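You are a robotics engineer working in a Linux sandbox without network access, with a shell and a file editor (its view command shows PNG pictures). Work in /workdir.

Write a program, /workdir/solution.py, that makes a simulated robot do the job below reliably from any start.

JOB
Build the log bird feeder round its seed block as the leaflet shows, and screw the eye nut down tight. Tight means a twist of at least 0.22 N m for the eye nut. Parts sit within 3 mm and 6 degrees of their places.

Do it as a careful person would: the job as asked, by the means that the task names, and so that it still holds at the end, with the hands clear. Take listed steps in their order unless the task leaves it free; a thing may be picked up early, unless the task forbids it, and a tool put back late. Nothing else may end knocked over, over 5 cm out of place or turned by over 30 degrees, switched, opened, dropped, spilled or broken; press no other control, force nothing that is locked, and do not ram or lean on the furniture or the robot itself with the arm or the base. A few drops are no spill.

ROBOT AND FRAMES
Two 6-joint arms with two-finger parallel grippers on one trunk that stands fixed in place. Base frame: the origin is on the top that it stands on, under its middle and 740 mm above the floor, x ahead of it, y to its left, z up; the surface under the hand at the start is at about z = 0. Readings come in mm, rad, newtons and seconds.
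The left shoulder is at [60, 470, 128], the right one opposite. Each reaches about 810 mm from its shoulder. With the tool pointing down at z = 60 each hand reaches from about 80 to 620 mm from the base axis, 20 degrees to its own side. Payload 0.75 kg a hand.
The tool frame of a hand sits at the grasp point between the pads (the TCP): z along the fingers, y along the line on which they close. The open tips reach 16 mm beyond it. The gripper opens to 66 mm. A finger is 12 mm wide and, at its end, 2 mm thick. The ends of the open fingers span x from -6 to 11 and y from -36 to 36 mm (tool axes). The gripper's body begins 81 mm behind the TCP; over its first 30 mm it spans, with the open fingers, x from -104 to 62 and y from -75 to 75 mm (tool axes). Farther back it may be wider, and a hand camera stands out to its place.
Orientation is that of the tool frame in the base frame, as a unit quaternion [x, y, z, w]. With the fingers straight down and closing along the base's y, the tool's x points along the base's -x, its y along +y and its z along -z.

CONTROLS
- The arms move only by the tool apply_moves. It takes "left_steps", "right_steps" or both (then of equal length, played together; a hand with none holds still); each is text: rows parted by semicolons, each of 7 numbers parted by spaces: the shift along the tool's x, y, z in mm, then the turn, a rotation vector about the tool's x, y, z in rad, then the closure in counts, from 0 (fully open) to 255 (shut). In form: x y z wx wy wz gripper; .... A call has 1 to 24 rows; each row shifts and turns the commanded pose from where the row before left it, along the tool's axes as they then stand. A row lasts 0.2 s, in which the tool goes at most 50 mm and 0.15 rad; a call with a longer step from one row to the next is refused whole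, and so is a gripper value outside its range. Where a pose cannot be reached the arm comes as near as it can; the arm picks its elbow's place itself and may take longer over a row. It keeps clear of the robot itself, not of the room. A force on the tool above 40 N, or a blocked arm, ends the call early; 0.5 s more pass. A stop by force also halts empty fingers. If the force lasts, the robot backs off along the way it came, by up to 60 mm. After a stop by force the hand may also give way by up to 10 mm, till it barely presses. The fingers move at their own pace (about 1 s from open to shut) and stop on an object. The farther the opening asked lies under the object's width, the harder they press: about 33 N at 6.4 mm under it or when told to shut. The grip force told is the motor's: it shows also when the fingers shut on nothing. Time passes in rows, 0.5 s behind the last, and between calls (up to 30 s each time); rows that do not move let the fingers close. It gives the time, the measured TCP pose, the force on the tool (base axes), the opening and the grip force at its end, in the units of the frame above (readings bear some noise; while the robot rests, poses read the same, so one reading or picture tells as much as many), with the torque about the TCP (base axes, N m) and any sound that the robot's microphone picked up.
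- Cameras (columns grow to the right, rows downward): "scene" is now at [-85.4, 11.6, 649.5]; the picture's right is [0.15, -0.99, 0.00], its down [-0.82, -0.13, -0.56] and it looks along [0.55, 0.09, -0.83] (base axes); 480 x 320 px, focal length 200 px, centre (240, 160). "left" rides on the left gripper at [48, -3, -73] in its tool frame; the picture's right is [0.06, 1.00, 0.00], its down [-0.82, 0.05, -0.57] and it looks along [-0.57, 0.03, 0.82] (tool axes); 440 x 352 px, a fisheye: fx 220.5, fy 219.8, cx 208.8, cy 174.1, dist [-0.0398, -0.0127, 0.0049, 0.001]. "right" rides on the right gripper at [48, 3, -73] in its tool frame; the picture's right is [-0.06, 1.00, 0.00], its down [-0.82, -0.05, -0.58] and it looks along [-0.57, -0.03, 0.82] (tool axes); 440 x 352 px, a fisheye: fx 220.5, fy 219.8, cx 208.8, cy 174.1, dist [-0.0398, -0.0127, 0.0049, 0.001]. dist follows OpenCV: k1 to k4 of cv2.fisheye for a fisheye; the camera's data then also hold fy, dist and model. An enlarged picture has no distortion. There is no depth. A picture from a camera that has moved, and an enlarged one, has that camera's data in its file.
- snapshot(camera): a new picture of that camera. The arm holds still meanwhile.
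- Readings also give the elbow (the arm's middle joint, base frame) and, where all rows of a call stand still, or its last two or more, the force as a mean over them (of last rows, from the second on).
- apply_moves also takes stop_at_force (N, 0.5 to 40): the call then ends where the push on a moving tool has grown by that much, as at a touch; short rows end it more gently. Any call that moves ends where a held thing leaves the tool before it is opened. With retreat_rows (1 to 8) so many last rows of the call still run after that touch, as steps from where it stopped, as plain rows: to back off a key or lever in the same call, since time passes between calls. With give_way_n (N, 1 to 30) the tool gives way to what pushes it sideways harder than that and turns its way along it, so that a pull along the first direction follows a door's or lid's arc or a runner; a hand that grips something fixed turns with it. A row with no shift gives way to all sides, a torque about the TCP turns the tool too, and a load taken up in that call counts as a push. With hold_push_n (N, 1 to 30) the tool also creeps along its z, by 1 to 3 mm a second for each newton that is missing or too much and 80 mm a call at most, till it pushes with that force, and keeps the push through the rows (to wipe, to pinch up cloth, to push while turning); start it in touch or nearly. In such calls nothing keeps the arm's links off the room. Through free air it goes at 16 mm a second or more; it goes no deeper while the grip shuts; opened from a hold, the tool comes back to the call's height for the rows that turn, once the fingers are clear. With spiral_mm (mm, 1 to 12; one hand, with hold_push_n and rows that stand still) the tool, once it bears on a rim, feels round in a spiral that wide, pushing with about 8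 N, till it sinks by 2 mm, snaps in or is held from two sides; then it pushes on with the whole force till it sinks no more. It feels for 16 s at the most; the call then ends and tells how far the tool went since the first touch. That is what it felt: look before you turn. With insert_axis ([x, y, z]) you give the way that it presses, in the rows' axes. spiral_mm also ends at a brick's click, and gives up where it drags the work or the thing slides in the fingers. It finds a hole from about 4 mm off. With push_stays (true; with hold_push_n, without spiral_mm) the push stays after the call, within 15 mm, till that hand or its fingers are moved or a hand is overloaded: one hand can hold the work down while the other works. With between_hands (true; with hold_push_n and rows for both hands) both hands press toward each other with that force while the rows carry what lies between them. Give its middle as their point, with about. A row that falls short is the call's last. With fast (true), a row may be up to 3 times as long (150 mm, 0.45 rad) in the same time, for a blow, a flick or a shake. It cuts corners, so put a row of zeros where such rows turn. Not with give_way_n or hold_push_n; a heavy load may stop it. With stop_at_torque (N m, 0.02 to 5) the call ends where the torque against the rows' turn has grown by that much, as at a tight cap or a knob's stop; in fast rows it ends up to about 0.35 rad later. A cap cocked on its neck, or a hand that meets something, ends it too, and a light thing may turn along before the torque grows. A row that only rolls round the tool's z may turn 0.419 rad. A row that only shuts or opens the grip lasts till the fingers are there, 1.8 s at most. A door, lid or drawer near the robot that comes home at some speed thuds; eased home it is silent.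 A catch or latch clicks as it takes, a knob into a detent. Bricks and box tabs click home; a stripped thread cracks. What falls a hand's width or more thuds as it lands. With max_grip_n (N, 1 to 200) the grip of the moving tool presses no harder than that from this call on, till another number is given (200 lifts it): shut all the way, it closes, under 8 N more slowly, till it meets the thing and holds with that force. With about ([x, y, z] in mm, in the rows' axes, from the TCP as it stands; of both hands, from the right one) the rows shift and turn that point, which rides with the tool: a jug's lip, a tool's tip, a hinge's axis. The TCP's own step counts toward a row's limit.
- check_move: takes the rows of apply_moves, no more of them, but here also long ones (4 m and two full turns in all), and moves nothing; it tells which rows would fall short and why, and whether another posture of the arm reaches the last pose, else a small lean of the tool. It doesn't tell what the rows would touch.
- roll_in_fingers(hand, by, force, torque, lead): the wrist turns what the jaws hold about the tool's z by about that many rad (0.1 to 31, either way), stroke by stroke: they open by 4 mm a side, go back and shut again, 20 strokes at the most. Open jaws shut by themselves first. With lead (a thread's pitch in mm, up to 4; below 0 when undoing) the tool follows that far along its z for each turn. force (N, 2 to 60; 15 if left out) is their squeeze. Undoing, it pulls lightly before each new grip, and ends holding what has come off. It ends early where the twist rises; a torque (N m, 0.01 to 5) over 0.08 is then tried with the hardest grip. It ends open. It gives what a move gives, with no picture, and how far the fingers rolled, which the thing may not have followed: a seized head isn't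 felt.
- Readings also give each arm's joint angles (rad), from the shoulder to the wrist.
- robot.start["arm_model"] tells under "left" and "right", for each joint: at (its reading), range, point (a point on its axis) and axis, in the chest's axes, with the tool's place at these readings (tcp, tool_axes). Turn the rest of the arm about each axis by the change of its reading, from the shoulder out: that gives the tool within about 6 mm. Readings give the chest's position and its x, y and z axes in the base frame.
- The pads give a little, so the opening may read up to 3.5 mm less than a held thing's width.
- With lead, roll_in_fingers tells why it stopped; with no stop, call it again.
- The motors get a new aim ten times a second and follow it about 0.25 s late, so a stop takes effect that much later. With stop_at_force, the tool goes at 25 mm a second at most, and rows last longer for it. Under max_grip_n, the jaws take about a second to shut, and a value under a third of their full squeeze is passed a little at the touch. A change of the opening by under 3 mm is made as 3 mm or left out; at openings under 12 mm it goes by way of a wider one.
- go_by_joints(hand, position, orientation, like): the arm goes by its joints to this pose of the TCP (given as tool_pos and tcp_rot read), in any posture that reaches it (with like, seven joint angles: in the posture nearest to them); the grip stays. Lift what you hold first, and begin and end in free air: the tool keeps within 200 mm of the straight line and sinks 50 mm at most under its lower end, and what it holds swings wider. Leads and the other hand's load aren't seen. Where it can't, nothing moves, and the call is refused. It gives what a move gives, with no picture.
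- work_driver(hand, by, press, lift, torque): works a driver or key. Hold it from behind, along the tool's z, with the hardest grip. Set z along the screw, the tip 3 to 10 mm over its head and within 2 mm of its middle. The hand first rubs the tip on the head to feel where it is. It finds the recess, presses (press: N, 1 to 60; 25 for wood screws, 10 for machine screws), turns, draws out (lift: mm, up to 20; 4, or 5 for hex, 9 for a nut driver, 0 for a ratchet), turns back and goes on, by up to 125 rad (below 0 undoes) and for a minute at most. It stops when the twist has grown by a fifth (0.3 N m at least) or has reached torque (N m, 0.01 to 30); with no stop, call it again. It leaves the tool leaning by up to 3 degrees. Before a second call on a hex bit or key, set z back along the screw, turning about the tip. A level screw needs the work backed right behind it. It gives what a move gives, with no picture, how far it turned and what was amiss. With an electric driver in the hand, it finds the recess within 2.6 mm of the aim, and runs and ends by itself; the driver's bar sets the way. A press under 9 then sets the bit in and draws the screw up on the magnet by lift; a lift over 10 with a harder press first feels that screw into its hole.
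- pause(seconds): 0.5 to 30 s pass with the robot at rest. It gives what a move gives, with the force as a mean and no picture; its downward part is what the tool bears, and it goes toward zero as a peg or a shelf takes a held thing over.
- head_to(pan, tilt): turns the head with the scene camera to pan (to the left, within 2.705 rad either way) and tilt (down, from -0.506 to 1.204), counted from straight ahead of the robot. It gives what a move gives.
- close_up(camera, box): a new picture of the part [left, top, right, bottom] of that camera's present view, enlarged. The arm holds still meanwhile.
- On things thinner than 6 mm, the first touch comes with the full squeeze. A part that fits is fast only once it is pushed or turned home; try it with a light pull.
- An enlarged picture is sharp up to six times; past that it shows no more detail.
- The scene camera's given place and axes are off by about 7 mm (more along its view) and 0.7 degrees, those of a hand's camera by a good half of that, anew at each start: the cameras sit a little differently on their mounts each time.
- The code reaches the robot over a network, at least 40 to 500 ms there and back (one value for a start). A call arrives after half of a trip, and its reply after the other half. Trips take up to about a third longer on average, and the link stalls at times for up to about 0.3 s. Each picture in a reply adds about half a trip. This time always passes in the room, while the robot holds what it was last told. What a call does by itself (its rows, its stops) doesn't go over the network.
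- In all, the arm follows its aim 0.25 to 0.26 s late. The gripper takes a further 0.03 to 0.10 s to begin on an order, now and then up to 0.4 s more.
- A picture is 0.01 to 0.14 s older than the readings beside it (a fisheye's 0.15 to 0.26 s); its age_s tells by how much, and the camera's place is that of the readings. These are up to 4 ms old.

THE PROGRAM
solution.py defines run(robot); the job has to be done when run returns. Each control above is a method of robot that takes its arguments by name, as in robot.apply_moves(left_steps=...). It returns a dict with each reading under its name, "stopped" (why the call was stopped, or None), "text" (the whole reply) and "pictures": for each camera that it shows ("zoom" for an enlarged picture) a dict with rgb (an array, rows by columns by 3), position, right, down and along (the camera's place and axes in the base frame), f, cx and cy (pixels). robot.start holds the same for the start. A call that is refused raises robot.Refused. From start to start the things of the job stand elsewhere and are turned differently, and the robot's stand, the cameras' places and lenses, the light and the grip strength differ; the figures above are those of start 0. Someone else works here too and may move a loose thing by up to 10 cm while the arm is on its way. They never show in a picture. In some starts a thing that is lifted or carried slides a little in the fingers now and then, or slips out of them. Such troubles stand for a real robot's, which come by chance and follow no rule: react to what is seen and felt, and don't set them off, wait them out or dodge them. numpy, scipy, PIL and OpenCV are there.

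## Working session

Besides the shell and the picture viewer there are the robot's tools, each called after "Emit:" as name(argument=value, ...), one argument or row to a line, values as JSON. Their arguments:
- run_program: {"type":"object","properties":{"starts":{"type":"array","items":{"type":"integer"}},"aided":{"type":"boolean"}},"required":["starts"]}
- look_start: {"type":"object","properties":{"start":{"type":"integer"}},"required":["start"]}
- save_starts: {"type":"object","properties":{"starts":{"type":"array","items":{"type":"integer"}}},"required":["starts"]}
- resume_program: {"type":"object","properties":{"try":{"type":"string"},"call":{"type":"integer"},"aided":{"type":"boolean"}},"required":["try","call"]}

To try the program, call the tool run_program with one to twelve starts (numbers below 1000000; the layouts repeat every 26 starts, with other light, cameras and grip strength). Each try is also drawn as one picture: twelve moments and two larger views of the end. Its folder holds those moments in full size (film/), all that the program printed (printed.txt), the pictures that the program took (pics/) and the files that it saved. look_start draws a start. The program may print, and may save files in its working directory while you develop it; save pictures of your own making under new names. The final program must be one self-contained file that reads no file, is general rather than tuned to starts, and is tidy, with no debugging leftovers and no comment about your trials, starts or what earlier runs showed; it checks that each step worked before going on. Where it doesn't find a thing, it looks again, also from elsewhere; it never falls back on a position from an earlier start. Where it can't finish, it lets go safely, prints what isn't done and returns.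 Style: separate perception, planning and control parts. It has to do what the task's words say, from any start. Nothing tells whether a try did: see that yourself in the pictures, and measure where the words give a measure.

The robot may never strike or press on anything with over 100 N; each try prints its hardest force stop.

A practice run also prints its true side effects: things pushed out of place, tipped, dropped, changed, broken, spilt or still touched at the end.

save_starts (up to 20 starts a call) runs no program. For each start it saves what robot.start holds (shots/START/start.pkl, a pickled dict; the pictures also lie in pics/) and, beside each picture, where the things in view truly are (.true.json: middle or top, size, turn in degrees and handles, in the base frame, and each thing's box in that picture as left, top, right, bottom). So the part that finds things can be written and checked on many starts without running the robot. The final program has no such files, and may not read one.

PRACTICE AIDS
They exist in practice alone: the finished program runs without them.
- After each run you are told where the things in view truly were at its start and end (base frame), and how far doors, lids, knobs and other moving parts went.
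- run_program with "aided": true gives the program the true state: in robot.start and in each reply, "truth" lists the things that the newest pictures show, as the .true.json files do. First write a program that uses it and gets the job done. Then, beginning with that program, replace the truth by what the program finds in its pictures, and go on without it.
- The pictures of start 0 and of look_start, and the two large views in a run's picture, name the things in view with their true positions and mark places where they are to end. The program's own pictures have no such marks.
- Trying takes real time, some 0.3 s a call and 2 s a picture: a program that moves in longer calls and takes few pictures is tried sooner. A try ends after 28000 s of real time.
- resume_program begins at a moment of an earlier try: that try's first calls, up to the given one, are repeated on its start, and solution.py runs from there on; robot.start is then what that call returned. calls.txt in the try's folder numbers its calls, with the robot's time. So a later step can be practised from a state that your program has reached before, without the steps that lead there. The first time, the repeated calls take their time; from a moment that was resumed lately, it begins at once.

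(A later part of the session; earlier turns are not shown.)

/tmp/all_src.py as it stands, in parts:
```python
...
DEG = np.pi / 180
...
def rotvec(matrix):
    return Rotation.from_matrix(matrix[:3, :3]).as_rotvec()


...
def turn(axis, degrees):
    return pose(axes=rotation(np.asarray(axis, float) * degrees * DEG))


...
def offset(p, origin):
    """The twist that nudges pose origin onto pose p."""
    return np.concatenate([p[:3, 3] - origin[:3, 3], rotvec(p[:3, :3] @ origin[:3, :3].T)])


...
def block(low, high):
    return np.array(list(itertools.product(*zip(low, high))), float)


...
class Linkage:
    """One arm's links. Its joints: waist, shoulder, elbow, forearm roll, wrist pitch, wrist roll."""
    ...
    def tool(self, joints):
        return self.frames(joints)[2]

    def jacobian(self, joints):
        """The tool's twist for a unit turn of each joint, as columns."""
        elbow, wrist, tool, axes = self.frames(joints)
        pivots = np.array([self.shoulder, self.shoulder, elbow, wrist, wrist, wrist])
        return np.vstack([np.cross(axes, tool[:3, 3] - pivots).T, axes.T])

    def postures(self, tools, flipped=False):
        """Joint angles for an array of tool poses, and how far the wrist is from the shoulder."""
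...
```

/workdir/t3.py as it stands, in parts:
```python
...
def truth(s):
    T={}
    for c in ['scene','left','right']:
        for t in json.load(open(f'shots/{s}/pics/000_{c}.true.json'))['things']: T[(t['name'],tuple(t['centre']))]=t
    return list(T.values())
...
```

```bash
cd /workdir && cat > t9.py <<'EOF'
from dev import *
R=pickle.load(open('recs.pkl','rb'))
st=pickle.load(open('shots/1/start.pkl','rb'))
L={h:Linkage(st['arm_model'][h],st['chest position']) for h in ('left','right')}
np.set_printoptions(precision=1,suppress=True,linewidth=220,formatter={'float':lambda x:'%6.1f'%x})
for s in (1,27):
  for h in L:
    rs=[r for r in R if r['s']==s and r['h']==h]
    E=np.array([L[h].postures(r['cmd'])[0]-r['q'] for r in rs])*1000
    d=np.array([offset(L[h].tool(r['q']),r['T'])*[1,1,1,1000,1000,1000] for r in rs])
    tau=np.array([L[h].jacobian(r['q']).T@np.r_[np.array(r['F'])/1000,r['M']] for r in rs])
    print(s,h,'fk-read mean',d.mean(0),'sd',d.std(0))
    for j in range(6):
        k,c=np.polyfit(tau[:,j],E[:,j],1);print('   j',j,'mrad/Nm %.1f off %.1f res %.1f'%(k,c,np.std(E[:,j]-k*tau[:,j]-c)),'E range',np.percentile(E[:,j],[0,10,50,90,100]),'tau',np.percentile(tau[:,j],[0,10,50,90,100])*10)
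rs=[r for r in R if r['s']==27 and r['h']=='right'];prev=None
for r in rs:
    qc=L['right'].postures(r['cmd'])[0];q=r['q']
    if prev is not None: print('%-9s'%r['tag'],'dcmd',1000*(qc-prev[0]),'dq',1000*(q-prev[1]),'cmd-q',1000*(qc-q))
    prev=qc,q
EOF
python3 t9.py
```

```text
1 left fk-read mean [   0.2   -0.1   -0.1    1.0    0.0   -0.7] sd [   0.2    0.2    0.4    1.1    1.2    1.0]
   j 0 mrad/Nm -0.9 off -3.8 res 2.7 E range [  -8.7   -7.2   -4.2    0.3    1.7] tau [ -11.8   -7.1   -1.2    5.0   15.0]
   j 1 mrad/Nm -1.7 off -13.9 res 9.9 E range [ -36.7  -27.5  -16.2   -1.0    5.0] tau [ -18.9   -8.4    4.4   18.7   29.3]
   j 2 mrad/Nm -2.2 off -4.5 res 3.4 E range [ -18.5  -12.8   -4.5    7.3   13.5] tau [ -48.0  -39.9   -8.9   39.7   48.3]
   j 3 mrad/Nm -9.7 off 23.5 res 5.7 E range [   6.3   13.4   25.5   28.0   34.5] tau [  -4.5   -3.0    0.2    2.7    6.2]
   j 4 mrad/Nm 1.0 off -0.1 res 4.2 E range [ -15.4   -5.0    0.0    4.9    6.8] tau [ -33.3  -27.3   -5.7   22.9   30.4]
   j 5 mrad/Nm 45.6 off -7.8 res 4.7 E range [ -21.3  -13.8   -9.9   -3.7    8.6] tau [  -1.0   -0.8   -0.3    0.6    1.1]
1 right fk-read mean [   0.1    0.3   -0.0   -0.8    0.0    0.9] sd [   0.2    0.3    0.4    1.1    1.0    1.1]
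   j 0 mrad/Nm -1.0 off -2.2 res 2.6 E range [  -6.9   -5.8   -1.9    0.7    4.5] tau [ -11.6   -5.8    0.1    7.2   11.9]
   j 1 mrad/Nm -0.3 off -15.2 res 10.0 E range [ -35.3  -28.4  -16.5   -1.8    0.6] tau [ -21.8   -7.8    6.4   19.1   25.5]
   j 2 mrad/Nm -2.4 off -12.4 res 3.8 E range [ -29.2  -25.1  -16.2   -2.3    3.7] tau [ -48.9  -34.9   13.2   43.2   49.6]
   j 3 mrad/Nm 2.4 off 25.1 res 4.5 E range [  10.2   18.8   25.2   30.5   33.5] tau [  -4.3   -3.0   -0.5    2.1    3.2]
   j 4 mrad/Nm 1.0 off 7.9 res 6.2 E range [ -16.6   -2.3    9.3   14.2   15.6] tau [ -34.6  -19.8    3.0   24.4   35.6]
   j 5 mrad/Nm 38.7 off -6.8 res 5.1 E range [ -23.3  -13.8   -6.9   -2.6    8.4] tau [  -0.9   -0.7   -0.2    0.6    0.9]
27 left fk-read mean [   0.2   -0.1   -0.0    0.9    0.1   -0.8] sd [   0.3    0.3    0.3    1.1    1.0    1.1]
   j 0 mrad/Nm -1.3 off -0.8 res 3.2 E range [  -5.8   -4.2   -1.3    4.0    5.6] tau [ -12.3  -10.1    0.7    6.9   10.8]
   j 1 mrad/Nm -1.3 off -2.7 res 9.0 E range [ -18.7  -15.5   -4.2    8.8   12.1] tau [ -16.7   -7.7    6.5   21.3   27.5]
   j 2 mrad/Nm -2.0 off -2.8 res 3.2 E range [ -15.3  -11.6   -3.5    5.8   11.5] tau [ -46.6  -39.1    4.0   38.0   46.6]
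   j 3 mrad/Nm -9.3 off -3.1 res 6.5 E range [ -23.1  -14.8   -0.3    2.5    3.6] tau [  -4.0   -3.1    0.1    2.1    4.4]
   j 4 mrad/Nm 0.4 off -1.7 res 4.5 E range [ -13.4   -7.1   -0.7    3.9    6.7] tau [ -33.1  -27.0   -2.5   23.0   29.8]
   j 5 mrad/Nm 53.7 off 1.1 res 4.7 E range [  -8.9   -5.1   -1.1    7.0   17.4] tau [  -1.2   -0.8   -0.2    0.6    1.1]
27 right fk-read mean [   0.1    0.3   -0.1   -1.2    0.2    0.9] sd [   0.2    0.2    0.4    1.1    1.0    1.1]
   j 0 mrad/Nm -0.9 off 0.1 res 2.5 E range [  -4.8   -3.4    0.1    3.3    6.0] tau [ -13.2   -7.8   -0.5   10.0   15.0]
   j 1 mrad/Nm -0.6 off -7.1 res 9.6 E range [ -26.0  -19.9   -8.6    4.4    9.5] tau [ -19.6   -8.9    7.3   28.2   34.3]
   j 2 mrad/Nm -2.2 off 3.2 res 2.4 E range [ -10.0   -6.4   -0.8   11.6   15.0] tau [ -50.4  -37.6   19.1   43.9   51.6]
   j 3 mrad/Nm -5.2 off 4.3 res 7.7 E range [ -19.6   -8.6    7.0   10.5   11.2] tau [  -4.7   -3.3   -0.7    1.8    3.3]
   j 4 mrad/Nm 1.1 off -4.7 res 3.6 E range [ -18.1   -9.3   -3.5    0.0    3.6] tau [ -35.7  -23.4    5.6   24.8   36.5]
   j 5 mrad/Nm 68.5 off -1.9 res 5.8 E range [ -12.0   -8.5   -3.7    8.9   19.1] tau [  -0.9   -0.7   -0.2    0.6    0.9]
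far       dcmd [  -6.4   28.1  -49.6  387.0    7.8 -995.6] dq [  -3.0   30.0  -32.0  370.0   -2.0 -977.0] cmd-q [  -2.4    7.6   -8.9   -0.6   -1.7   -5.6]
far       dcmd [  57.3  152.7  -96.9 -138.1 -113.3  517.9] dq [  52.0  157.0 -101.0 -122.0 -103.0  499.0] cmd-q [   2.9    3.3   -4.8  -16.7  -12.0   13.3]
far       dcmd [  86.0   77.0  -59.3  165.1  158.4 -286.5] dq [  89.0   76.0  -59.0  147.0  147.0 -266.0] cmd-q [  -0.1    4.4   -5.0    1.5   -0.7   -7.2]
far       dcmd [  32.0   10.2  -76.7   42.3 -209.4  582.4] dq [  26.0   11.0  -80.0   52.0 -192.0  559.0] cmd-q [   6.0    3.6   -1.7   -8.3  -18.1   16.2]
far       dcmd [ 110.4  263.3 -579.3  -87.5  621.7  332.7] dq [ 115.0  262.0 -571.0  -87.0  600.0  345.0] cmd-q [   1.4    4.9  -10.0   -8.7    3.6    3.9]
far       dcmd [ -32.7 -185.2  478.0  264.8 -511.9 -1030.9] dq [ -29.0 -156.0  457.0  250.0 -501.0 -1015.0] cmd-q [  -2.3  -24.4   11.0    6.1   -7.4  -12.0]
far       dcmd [  -8.1  236.8 -407.7 -131.1  266.5 -337.5] dq [  -9.0  208.0 -387.0 -123.0  257.0 -346.0] cmd-q [  -1.4    4.4   -9.7   -2.1    2.2   -3.5]
far       dcmd [  -3.6 -129.5  -15.5   31.6  218.0  712.0] dq [  -3.0  -99.0  -21.0   27.0  220.0  700.0] cmd-q [  -2.0  -26.0   -4.2    2.5    0.2    8.5]
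far       dcmd [ -86.7 -118.2  271.3   77.4  -91.5 -299.7] dq [ -89.0 -119.0  256.0   78.0  -82.0 -285.0] cmd-q [   0.3  -25.2   11.2    1.9   -9.4   -6.2]
far       dcmd [  25.8 -128.4  283.5 -487.8 -313.8  486.0] dq [  21.0 -133.0  283.0 -471.0 -316.0  470.0] cmd-q [   5.2  -20.7   11.7  -14.9   -7.2    9.8]
far       dcmd [-265.9 -272.2  348.3  829.9  -38.4 -1336.0] dq [-259.0 -277.0  351.0  810.0  -42.0 -1321.0] cmd-q [  -1.7  -15.9    8.9    5.0   -3.6   -5.2]
far       dcmd [ 178.0  206.8  -38.9 -238.1 -246.3  876.3] dq [ 173.0  185.0  -21.0 -222.0 -241.0  862.0] cmd-q [   3.3    5.9   -8.9  -11.1   -8.9    9.1]
far       dcmd [-146.8 -122.7  113.9   17.4  -19.1  123.0] dq [-148.0 -100.0   94.0   26.0  -21.0  113.0] cmd-q [   4.5  -16.7   11.0  -19.6   -7.0   19.1]
base      dcmd [ 375.6  308.7 -531.4   90.8  305.0 -751.6] dq [ 380.0  287.0 -511.0   61.0  297.0 -726.0] cmd-q [   0.1    4.9   -9.5   10.2    1.0   -6.5]
step0 1   dcmd [  -1.4    2.5   -3.9    0.3    1.8   -1.1] dq [   0.0    3.0   -7.0    0.0    3.0   -1.0] cmd-q [  -1.3    4.4   -6.4   10.5   -0.2   -6.6]
step0 1   dcmd [  -1.4    2.5   -3.9    0.3    1.8   -1.1] dq [   0.0    4.0   -4.0    2.0    2.0   -2.0] cmd-q [  -2.7    3.0   -6.3    8.8   -0.4   -5.6]
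step0 1   dcmd [  -1.4    2.5   -3.9    0.3    1.8   -1.0] dq [   0.0    3.0   -5.0    0.0    2.0    0.0] cmd-q [  -4.1    2.5   -5.3    9.1   -0.6   -6.7]
step0 2   dcmd [  -2.8    5.1   -7.9    0.6    3.6   -2.1] dq [  -3.0    4.0  -10.0    0.0    5.0    0.0] cmd-q [  -3.9    3.5   -3.2    9.7   -2.0   -8.7]
step0 2   dcmd [  -2.8    5.1   -8.0    0.5    3.6   -2.0] dq [  -2.0    5.0   -6.0    0.0    2.0   -2.0] cmd-q [  -4.7    3.6   -5.2   10.2   -0.4   -8.8]
step0 -1  dcmd [   1.4   -2.5    4.0   -0.3   -1.8    1.0] dq [   0.0    0.0    0.0    0.0    0.0    0.0] cmd-q [  -3.3    1.1   -1.2   10.0   -2.2   -7.8]
step0 -1  dcmd [   1.4   -2.5    4.0   -0.3   -1.8    1.0] dq [   0.0    0.0    0.0    0.0    0.0    0.0] cmd-q [  -1.9   -1.5    2.8    9.7   -4.0   -6.7]
step0 -1  dcmd [   1.4   -2.5    4.0   -0.3   -1.8    1.0] dq [   0.0    0.0    0.0    0.0    0.0    0.0] cmd-q [  -0.5   -4.0    6.8    9.4   -5.8   -5.7]
step0 -2  dcmd [   2.8   -5.0    7.9   -0.6   -3.6    2.1] dq [   0.0    0.0    0.0    0.0    0.0   -2.0] cmd-q [   2.3   -9.0   14.7    8.8   -9.4   -1.6]
step0 -2  dcmd [   2.8   -5.0    7.8   -0.6   -3.6    2.1] dq [   2.0    0.0   11.0    0.0   -5.0    0.0] cmd-q [   3.1  -14.1   11.5    8.2   -8.0    0.5]
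step0 -2  dcmd [   2.8   -5.0    7.8   -0.6   -3.5    2.2] dq [   5.0    0.0    7.0    0.0   -4.0    6.0] cmd-q [   1.0  -19.1   12.3    7.6   -7.6   -3.3]
step0 -2  dcmd [   2.9   -5.0    7.7   -0.6   -3.5    2.2] dq [   0.0    0.0    7.0    0.0   -2.0    0.0] cmd-q [   3.8  -24.0   13.1    6.9   -9.1   -1.1]
step0 4   dcmd [  -5.7   10.0  -15.5    1.3    7.1   -4.4] dq [   0.0    0.0    0.0    0.0    0.0    0.0] cmd-q [  -1.9  -14.1   -2.5    8.2   -2.0   -5.5]
step1 1   dcmd [   1.7    2.1   -3.2   -1.2    0.5    2.6] dq [   0.0   -2.0    0.0    0.0    0.0    0.0] cmd-q [  -0.2  -10.0   -5.7    7.0   -1.5   -2.9]
step1 1   dcmd [   1.7    2.1   -3.3   -1.2    0.6    2.6] dq [   0.0    0.0   -4.0    0.0    0.0    0.0] cmd-q [   1.5   -7.9   -4.9    5.8   -0.9   -0.3]
step1 1   dcmd [   1.7    2.1   -3.3   -1.2    0.6    2.6] dq [   0.0    0.0   -3.0   -2.0    2.0    3.0] cmd-q [   3.2   -5.8   -5.2    6.6   -2.4   -0.8]
step1 2   dcmd [   3.4    4.2   -6.6   -2.4    1.2    5.1] dq [   2.0    0.0   -7.0   -1.0    2.0    4.0] cmd-q [   4.6   -1.6   -4.8    5.1   -3.2    0.4]
step1 2   dcmd [   3.4    4.2   -6.6   -2.4    1.2    5.1] dq [   5.0    0.0   -5.0   -2.0    0.0    5.0] cmd-q [   3.0    2.6   -6.4    4.7   -2.0    0.5]
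step1 -1  dcmd [  -1.7   -2.1    3.3    1.2   -0.6   -2.6] dq [   0.0    0.0   -2.0   -2.0    0.0    0.0] cmd-q [   1.3    0.5   -1.1    7.9   -2.6   -2.1]
step1 -1  dcmd [  -1.7   -2.1    3.3    1.2   -0.6   -2.6] dq [   0.0    0.0    0.0    0.0    0.0    0.0] cmd-q [  -0.4   -1.6    2.2    9.1   -3.2   -4.6]
step1 -1  dcmd [  -1.7   -2.1    3.3    1.2   -0.6   -2.6] dq [   0.0    2.0    0.0    0.0    0.0    0.0] cmd-q [  -2.1   -5.7    5.5   10.4   -3.8   -7.2]
step1 -2  dcmd [  -3.4   -4.2    6.6    2.4   -1.1   -5.1] dq [  -2.0   -2.0    3.0    2.0    0.0   -4.0] cmd-q [  -3.5   -7.9    9.1   10.8   -4.9   -8.3]
step1 -2  dcmd [  -3.4   -4.2    6.5    2.4   -1.1   -5.2] dq [  -3.0    0.0    4.0    2.0    0.0   -5.0] cmd-q [  -3.9  -12.1   11.5   11.2   -6.0   -8.5]
step1 -2  dcmd [  -3.4   -4.1    6.4    2.4   -1.1   -5.2] dq [  -4.0    0.0    3.0    3.0    0.0   -3.0] cmd-q [  -3.3  -16.2   15.0   10.6   -7.1  -10.7]
step1 -2  dcmd [  -3.5   -4.1    6.4    2.4   -1.0   -5.2] dq [  -2.0    0.0    9.0    2.0    0.0   -7.0] cmd-q [  -4.8  -20.3   12.4   11.1   -8.1   -8.9]
step1 4   dcmd [   6.9    8.2  -12.8   -4.9    2.1   10.4] dq [  -1.0    0.0    0.0    0.0    0.0    3.0] cmd-q [   3.1  -12.1   -0.5    6.2   -6.0   -1.5]
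step2 1   dcmd [   0.0   -1.0   -2.0   -0.9    2.8    1.3] dq [   0.0    0.0    0.0    0.0    0.0    0.0] cmd-q [   3.1  -13.0   -2.4    5.3   -3.3   -0.2]
step2 1   dcmd [   0.0   -0.9   -2.0   -0.9    2.8    1.3] dq [   3.0    0.0   -2.0   -2.0    0.0    4.0] cmd-q [   0.1  -14.0   -2.4    6.5   -0.5   -2.9]
step2 1   dcmd [   0.0   -0.9   -2.0   -0.9    2.8    1.3] dq [   0.0    0.0   -2.0   -2.0    3.0    1.0] cmd-q [   0.1  -14.9   -2.4    7.6   -0.7   -2.6]
step2 2   dcmd [   0.0   -1.9   -4.1   -1.7    5.6    2.6] dq [   0.0   -2.0   -5.0   -1.0    6.0    2.0] cmd-q [   0.1  -14.8   -1.5    7.0   -1.1   -2.0]
step2 2   dcmd [   0.0   -1.8   -4.1   -1.7    5.6    2.6] dq [   0.0    0.0   -1.0    0.0    3.0    2.0] cmd-q [   0.1  -16.6   -4.6    5.3    1.4   -1.4]
step2 -1  dcmd [   0.0    0.9    2.1    0.8   -2.8   -1.3] dq [   0.0    0.0   -2.0    0.0    2.0    0.0] cmd-q [   0.1  -15.7   -0.5    6.1   -3.4   -2.7]
step2 -1  dcmd [   0.0    0.9    2.0    0.8   -2.8   -1.3] dq [   0.0    0.0    0.0    0.0    0.0    0.0] cmd-q [   0.1  -14.8    1.5    7.0   -6.1   -4.0]
step2 -1  dcmd [   0.0    0.9    2.0    0.8   -2.8   -1.3] dq [   0.0    0.0    0.0    0.0   -2.0    0.0] cmd-q [   0.1  -13.8    3.5    7.8   -6.9   -5.3]
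step2 -2  dcmd [   0.0    1.9    4.0    1.7   -5.6   -2.6] dq [   0.0    0.0    0.0    0.0   -5.0    0.0] cmd-q [   0.1  -12.0    7.6    9.5   -7.5   -7.9]
step2 -2  dcmd [   0.0    1.9    4.0    1.7   -5.5   -2.6] dq [   0.0    0.0    0.0    0.0   -2.0   -2.0] cmd-q [   0.1  -10.1   11.5   11.2  -11.0   -8.5]
step2 -2  dcmd [   0.0    1.9    3.9    1.7   -5.5   -2.6] dq [   0.0    0.0    7.0    3.0   -9.0   -5.0] cmd-q [   0.1   -8.1    8.5   10.0   -7.5   -6.1]
step2 -2  dcmd [   0.0    2.0    3.9    1.8   -5.5   -2.7] dq [   0.0   -1.0    3.0    2.0   -5.0   -2.0] cmd-q [   0.1   -5.1    9.3    9.7   -8.0   -6.8]
step2 4   dcmd [   0.0   -3.9   -7.8   -3.5   11.0    5.3] dq [   0.0    0.0    0.0    0.0    2.0    0.0] cmd-q [   0.1   -9.1    1.5    6.2    1.0   -1.5]
```

```bash
cd /workdir
python3 - <<'EOF'
from t3 import *
for s in range(26):
    T=truth(s);o=[]
    for t in T:
        n=t['name'];c=[int(v) for v in t['centre']]
        if n=='feeder floor': o.insert(0,f"F{c[:2]} {t['yaw']:.0f}")
        elif n=='notched log' and (abs(c[2]-26)>1 or t['tilt']>1): o.append(f"LOG{c} y{t['yaw']:.0f} t{t['tilt']} {t['foot_top_z']}")
        elif n=='gable' and abs(c[2]-46)>1: o.append(f"GAB{c} y{t['yaw']:.0f} t{t['tilt']}")
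        elif n=='seed block': o.append(f"S{c} {t['yaw']:.0f} t{t['tilt']}")
        elif n=='feeder roof': o.append(f"R{c[:2]} {t['yaw']+90:.0f} t{t['tilt']}")
        elif n=='copper collar': o.append(f"C{c}")
        elif 'nut' in n: o.append(f"N{c} {t['yaw']:.0f} t{t['tilt']}")
    print(s,sum(t['name']=='notched log' for t in T),' '.join(o))
print({t['name'] for s in range(26) for t in truth(s)})
print([t for t in truth(0) if 'leaf' in t['name'] or 'nut' in t['name']])
EOF
```

```text
0 10 F[445, 30] 94 S[584, 187, 49] 93 t0 R[395, 363] 115 t4 C[573, 250, 16]
1 10 F[447, 13] 99 S[591, 172, 49] 91 t0 R[455, 366] -86 t3 C[590, 262, 16]
2 10 F[447, 12] 88 S[700, 167, 26] -83 t90 R[412, 348] 177 t1 C[598, 251, 16]
3 10 F[423, 61] 89 S[580, 186, 49] -148 t0 R[347, 429] 73 t4 C[574, 344, 16]
4 10 F[461, 55] 75 S[666, 133, 27] -160 t90 R[459, 398] -2 t0 C[614, 323, 16]
5 10 F[421, 46] -89 S[539, 124, 27] -5 t90 GAB[578, 305, 25] y5 t81 R[393, 433] 216 t1 N[566, 406, 18] 155 t101
6 10 F[453, 80] 83 LOG[369, -120, 11] y99 t0 [0.0, 22.0] S[600, 142, 27] -11 t90 R[451, 433] 265 t0 C[598, 356, 16]
7 10 F[423, -44] 90 LOG[309, -335, 11] y-102 t0 [0.0, 22.0] S[622, 42, 26] -141 t90 R[404, 347] -22 t4 C[441, 198, 16]
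8 10 F[490, 38] 90 S[599, 189, 49] 88 t0 R[475, 355] 178 t0 C[591, 301, 16]
9 10 F[419, -54] 91 S[534, 132, 49] 88 t0 R[406, 333] 14 t1
10 10 F[412, 78] 88 S[583, 251, 49] 43 t0 R[388, 426] 217 t0 N[576, 426, 15] -60 t90
11 10 F[465, 16] 87 LOG[342, -159, 11] y-85 t41 [-4.0, 27.0] S[631, 205, 49] 67 t0 GAB[500, 228, 42] y178 t1 R[405, 392] 115 t4 C[598, 270, 16]
12 10 F[469, 0] 91 S[586, 162, 49] 81 t0 R[483, 341] 171 t0 C[599, 251, 16]
13 10 F[488, 57] 93 S[701, 218, 26] -95 t90 R[467, 384] 178 t0 C[593, 309, 16]
14 10 F[443, 60] 101 S[627, 219, 49] -150 t0 R[381, 423] -37 t5
15 10 F[483, 3] 101 LOG[356, -169, 11] y-88 t0 [0.0, 22.0] S[590, 178, 49] 86 t0 R[413, 394] 96 t4 C[597, 268, 16]
16 10 F[411, 55] 87 S[535, 230, 49] 92 t0 R[378, 431] 93 t4 C[536, 292, 16]
17 10 F[429, 61] 92 S[524, 563, 27] -173 t90 R[350, 385] -3 t0 C[555, 319, 16]
18 10 F[464, 95] 91 S[694, 164, 26] 51 t90 R[417, 424] 30 t0 C[626, 296, 16]
19 10 F[464, -44] 99 S[600, 126, 49] 90 t0 R[423, 321] 68 t4 N[579, 340, 18] -76 t101
20 10 F[479, -2] 89 S[598, 180, 49] 90 t0 R[470, 342] 180 t0 C[598, 270, 16]
21 10 F[441, 14] 2 S[598, 180, 49] 90 t0 R[463, 367] 13 t0 N[598, 350, 33] 90 t0
22 10 F[431, 57] 8 S[548, 230, 49] 90 t0 R[388, 412] -22 t0 C[539, 339, 16]
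23 10 F[478, 61] 90 LOG[324, -221, 11] y-125 t0 [0.0, 22.0] S[692, 205, 26] -87 t90 R[412, 442] -15 t4 N[602, 396, 18] -102 t101
24 10 F[417, 31] -177 LOG[317, -184, 11] y-101 t32 [-4.0, 26.0] S[643, 170, 26] 89 t90 R[402, 386] 62 t0 C[571, 265, 16]
25 10 F[410, 53] 98 LOG[285, -226, 11] y-45 t10 [-2.0, 24.0] S[572, 235, 49] 124 t0 R[339, 419] 31 t4 C[540, 370, 16]
{'lamp battery', 'seed block', 'copper collar', 'eye nut', 'notched log', 'bird feeder leaflet', 'gable', 'feeder roof', 'feeder floor'}
[]
```

```bash
cd /workdir && cat > t10.py <<'EOF'
from t3 import *
for s in range(26):
    d=pickle.load(open(f'shots/{s}/start.pkl','rb'))
    lf=[t for t in truth(s) if 'leaf' in t['name']]
    print(s,*[(np.round(d[h+'_tool_pos']).astype(int).tolist(),(rotvec(Rotation.from_quat(d[h+'_tcp_rot']).as_matrix()@turn(Y,180)[:3,:3].T)/DEG).round(1).tolist()) for h in ('left','right')],[(t['centre'],t['size'],t['yaw']) for t in lf])
R=pickle.load(open('recs.pkl','rb'))
st=pickle.load(open('shots/1/start.pkl','rb'))
L={h:Linkage(st['arm_model'][h],st['chest position']) for h in ('left','right')}
def feat(l,q):
    p=l.tool(q)[:3,3]-[450,0,0];A=np.eye(6);A[:3,3:]=np.cross(np.eye(3),p).T
    return l.jacobian(q),A
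for sj,rho,ell,sb in ((.015,0,1,4),(.015,.1,1,4),(.015,.3,1,4),(.015,.1,.5,4),(.015,.3,2,4),(.015,1,2,4),(.008,1,2,4)):
  out=[]
  for s in (1,27):
    for h in L:
        rs=[r for r in R if r['s']==s and r['h']==h and r['tag'][0]!='s'];E=np.array([offset(r['true'],r['T']) for r in rs]);F=[feat(L[h],r['q']) for r in rs];Q=[r['q'] for r in rs]
        Sb=np.diag([sb]*3+[.01]*3)**2
        K=np.block([[F[a][0]@F[b][0].T*sj**2*(1+rho*np.exp(-np.sum((Q[a]-Q[b])[:5]**2)/2/ell**2))+F[a][1]@Sb@F[b][1].T+(a==b)*np.diag([.7]*3+[.004]*3)**2 for b in range(len(rs))] for a in range(len(rs))])
        for k in range(3,len(rs)):
            out.append(E[k]-K[6*k:6*k+6,:6*k]@np.linalg.solve(K[:6*k,:6*k],E[:k].ravel()))
  out=np.array(out)*[1,1,1,57,57,57];print(sj,rho,ell,np.sqrt((out**2).mean(0)),np.median(abs(out),0))
EOF
python3 t10.py
```

```text
0 ([344, 73, 214], [0.8, 0.6, -0.3]) ([406, -254, 216], [-0.5, 0.7, 0.2]) []
1 ([353, 684, 204], [-0.9, 1.4, 0.2]) ([294, -749, 245], [1.3, 1.1, -0.2]) []
2 ([345, 69, 214], [0.9, 0.6, -0.5]) ([310, -169, 281], [-0.5, 0.3, 0.1]) []
3 ([333, 114, 215], [0.8, 0.6, -0.3]) ([364, -203, 216], [-0.6, 0.7, 0.3]) []
4 ([314, 161, 244], [0.6, 0.5, -0.2]) ([377, -177, 215], [-0.7, 0.6, 0.3]) []
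5 ([371, 190, 216], [0.7, 0.7, -0.3]) ([377, -178, 216], [-0.7, 0.5, 0.2]) []
6 ([332, 118, 261], [0.7, 0.6, -0.3]) ([373, -187, 215], [-0.6, 0.7, 0.2]) []
7 ([350, 40, 214], [0.8, 0.6, -0.5]) ([416, -378, 216], [-0.3, 0.8, -0.1]) []
8 ([333, 114, 214], [0.8, 0.6, -0.2]) ([389, -240, 215], [-0.5, 0.7, 0.3]) []
9 ([345, 72, 214], [0.8, 0.5, -0.2]) ([277, -220, 294], [-0.6, 0.5, 0.2]) [([187.0, -13.0, 133.0], [420.0, 193.0, 265.0], 94.0)]
10 ([323, 142, 215], [0.8, 0.5, -0.3]) ([329, -127, 240], [-0.7, 0.6, 0.3]) []
11 ([338, 99, 215], [0.7, 0.6, -0.3]) ([373, -186, 215], [-0.6, 0.6, 0.3]) []
12 ([339, 95, 215], [0.7, 0.6, -0.3]) ([286, -207, 277], [-0.6, 0.5, 0.2]) []
13 ([334, 114, 215], [0.7, 0.5, -0.3]) ([329, -124, 215], [-0.6, 0.7, 0.3]) []
14 ([331, 120, 215], [0.7, 0.6, -0.3]) ([330, -714, 242], [1.0, 1.3, -0.2]) []
15 ([332, 117, 214], [0.8, 0.5, -0.3]) ([321, -147, 249], [-0.7, 0.6, 0.3]) []
16 ([322, 144, 216], [0.7, 0.5, -0.3]) ([318, -725, 210], [1.1, 1.1, -0.3]) []
17 ([326, 134, 216], [0.6, 0.5, -0.2]) ([312, -164, 288], [-0.6, 0.5, 0.3]) []
18 ([333, 115, 215], [0.7, 0.5, -0.3]) ([335, -109, 238], [-0.7, 0.5, 0.2]) []
19 ([372, 655, 205], [-0.8, 1.4, 0.3]) ([335, -249, 261], [-0.3, 0.7, 0.2]) []
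20 ([328, 129, 215], [0.7, 0.6, -0.3]) ([293, -748, 206], [1.3, 1.0, -0.2]) []
21 ([337, 102, 250], [0.8, 0.6, -0.3]) ([322, -144, 217], [-0.5, 0.6, 0.2]) []
22 ([370, 194, 216], [0.6, 0.6, -0.1]) ([362, -206, 216], [-0.6, 0.7, 0.3]) []
23 ([327, 715, 205], [-1.1, 1.3, 0.3]) ([364, -204, 216], [-0.6, 0.6, 0.3]) []
24 ([345, 70, 246], [0.8, 0.5, -0.3]) ([318, -151, 217], [-0.6, 0.6, 0.3]) []
25 ([326, 135, 215], [0.7, 0.6, -0.3]) ([323, -720, 206], [1.0, 1.3, -0.2]) []
0.015 0 1 [1.78 1.99 1.39 0.44 0.38 0.55] [1.   1.24 0.68 0.17 0.2  0.36]
0.015 0.1 1 [1.72 2.05 1.67 0.43 0.37 0.53] [0.88 0.91 0.86 0.25 0.22 0.33]
0.015 0.3 1 [1.77 2.21 1.88 0.43 0.37 0.53] [0.83 1.08 0.94 0.32 0.24 0.29]
0.015 0.1 0.5 [1.79 2.04 1.67 0.45 0.39 0.52] [0.82 1.04 0.75 0.3  0.24 0.32]
0.015 0.3 2 [1.72 2.03 1.67 0.43 0.36 0.53] [0.96 0.92 1.   0.24 0.23 0.3 ]
0.015 1 2 [1.79 2.19 1.97 0.42 0.37 0.53] [0.85 1.04 1.07 0.3  0.25 0.26]
0.008 1 2 [1.67 1.99 1.63 0.44 0.35 0.54] [0.96 0.84 0.89 0.23 0.23 0.34]
```

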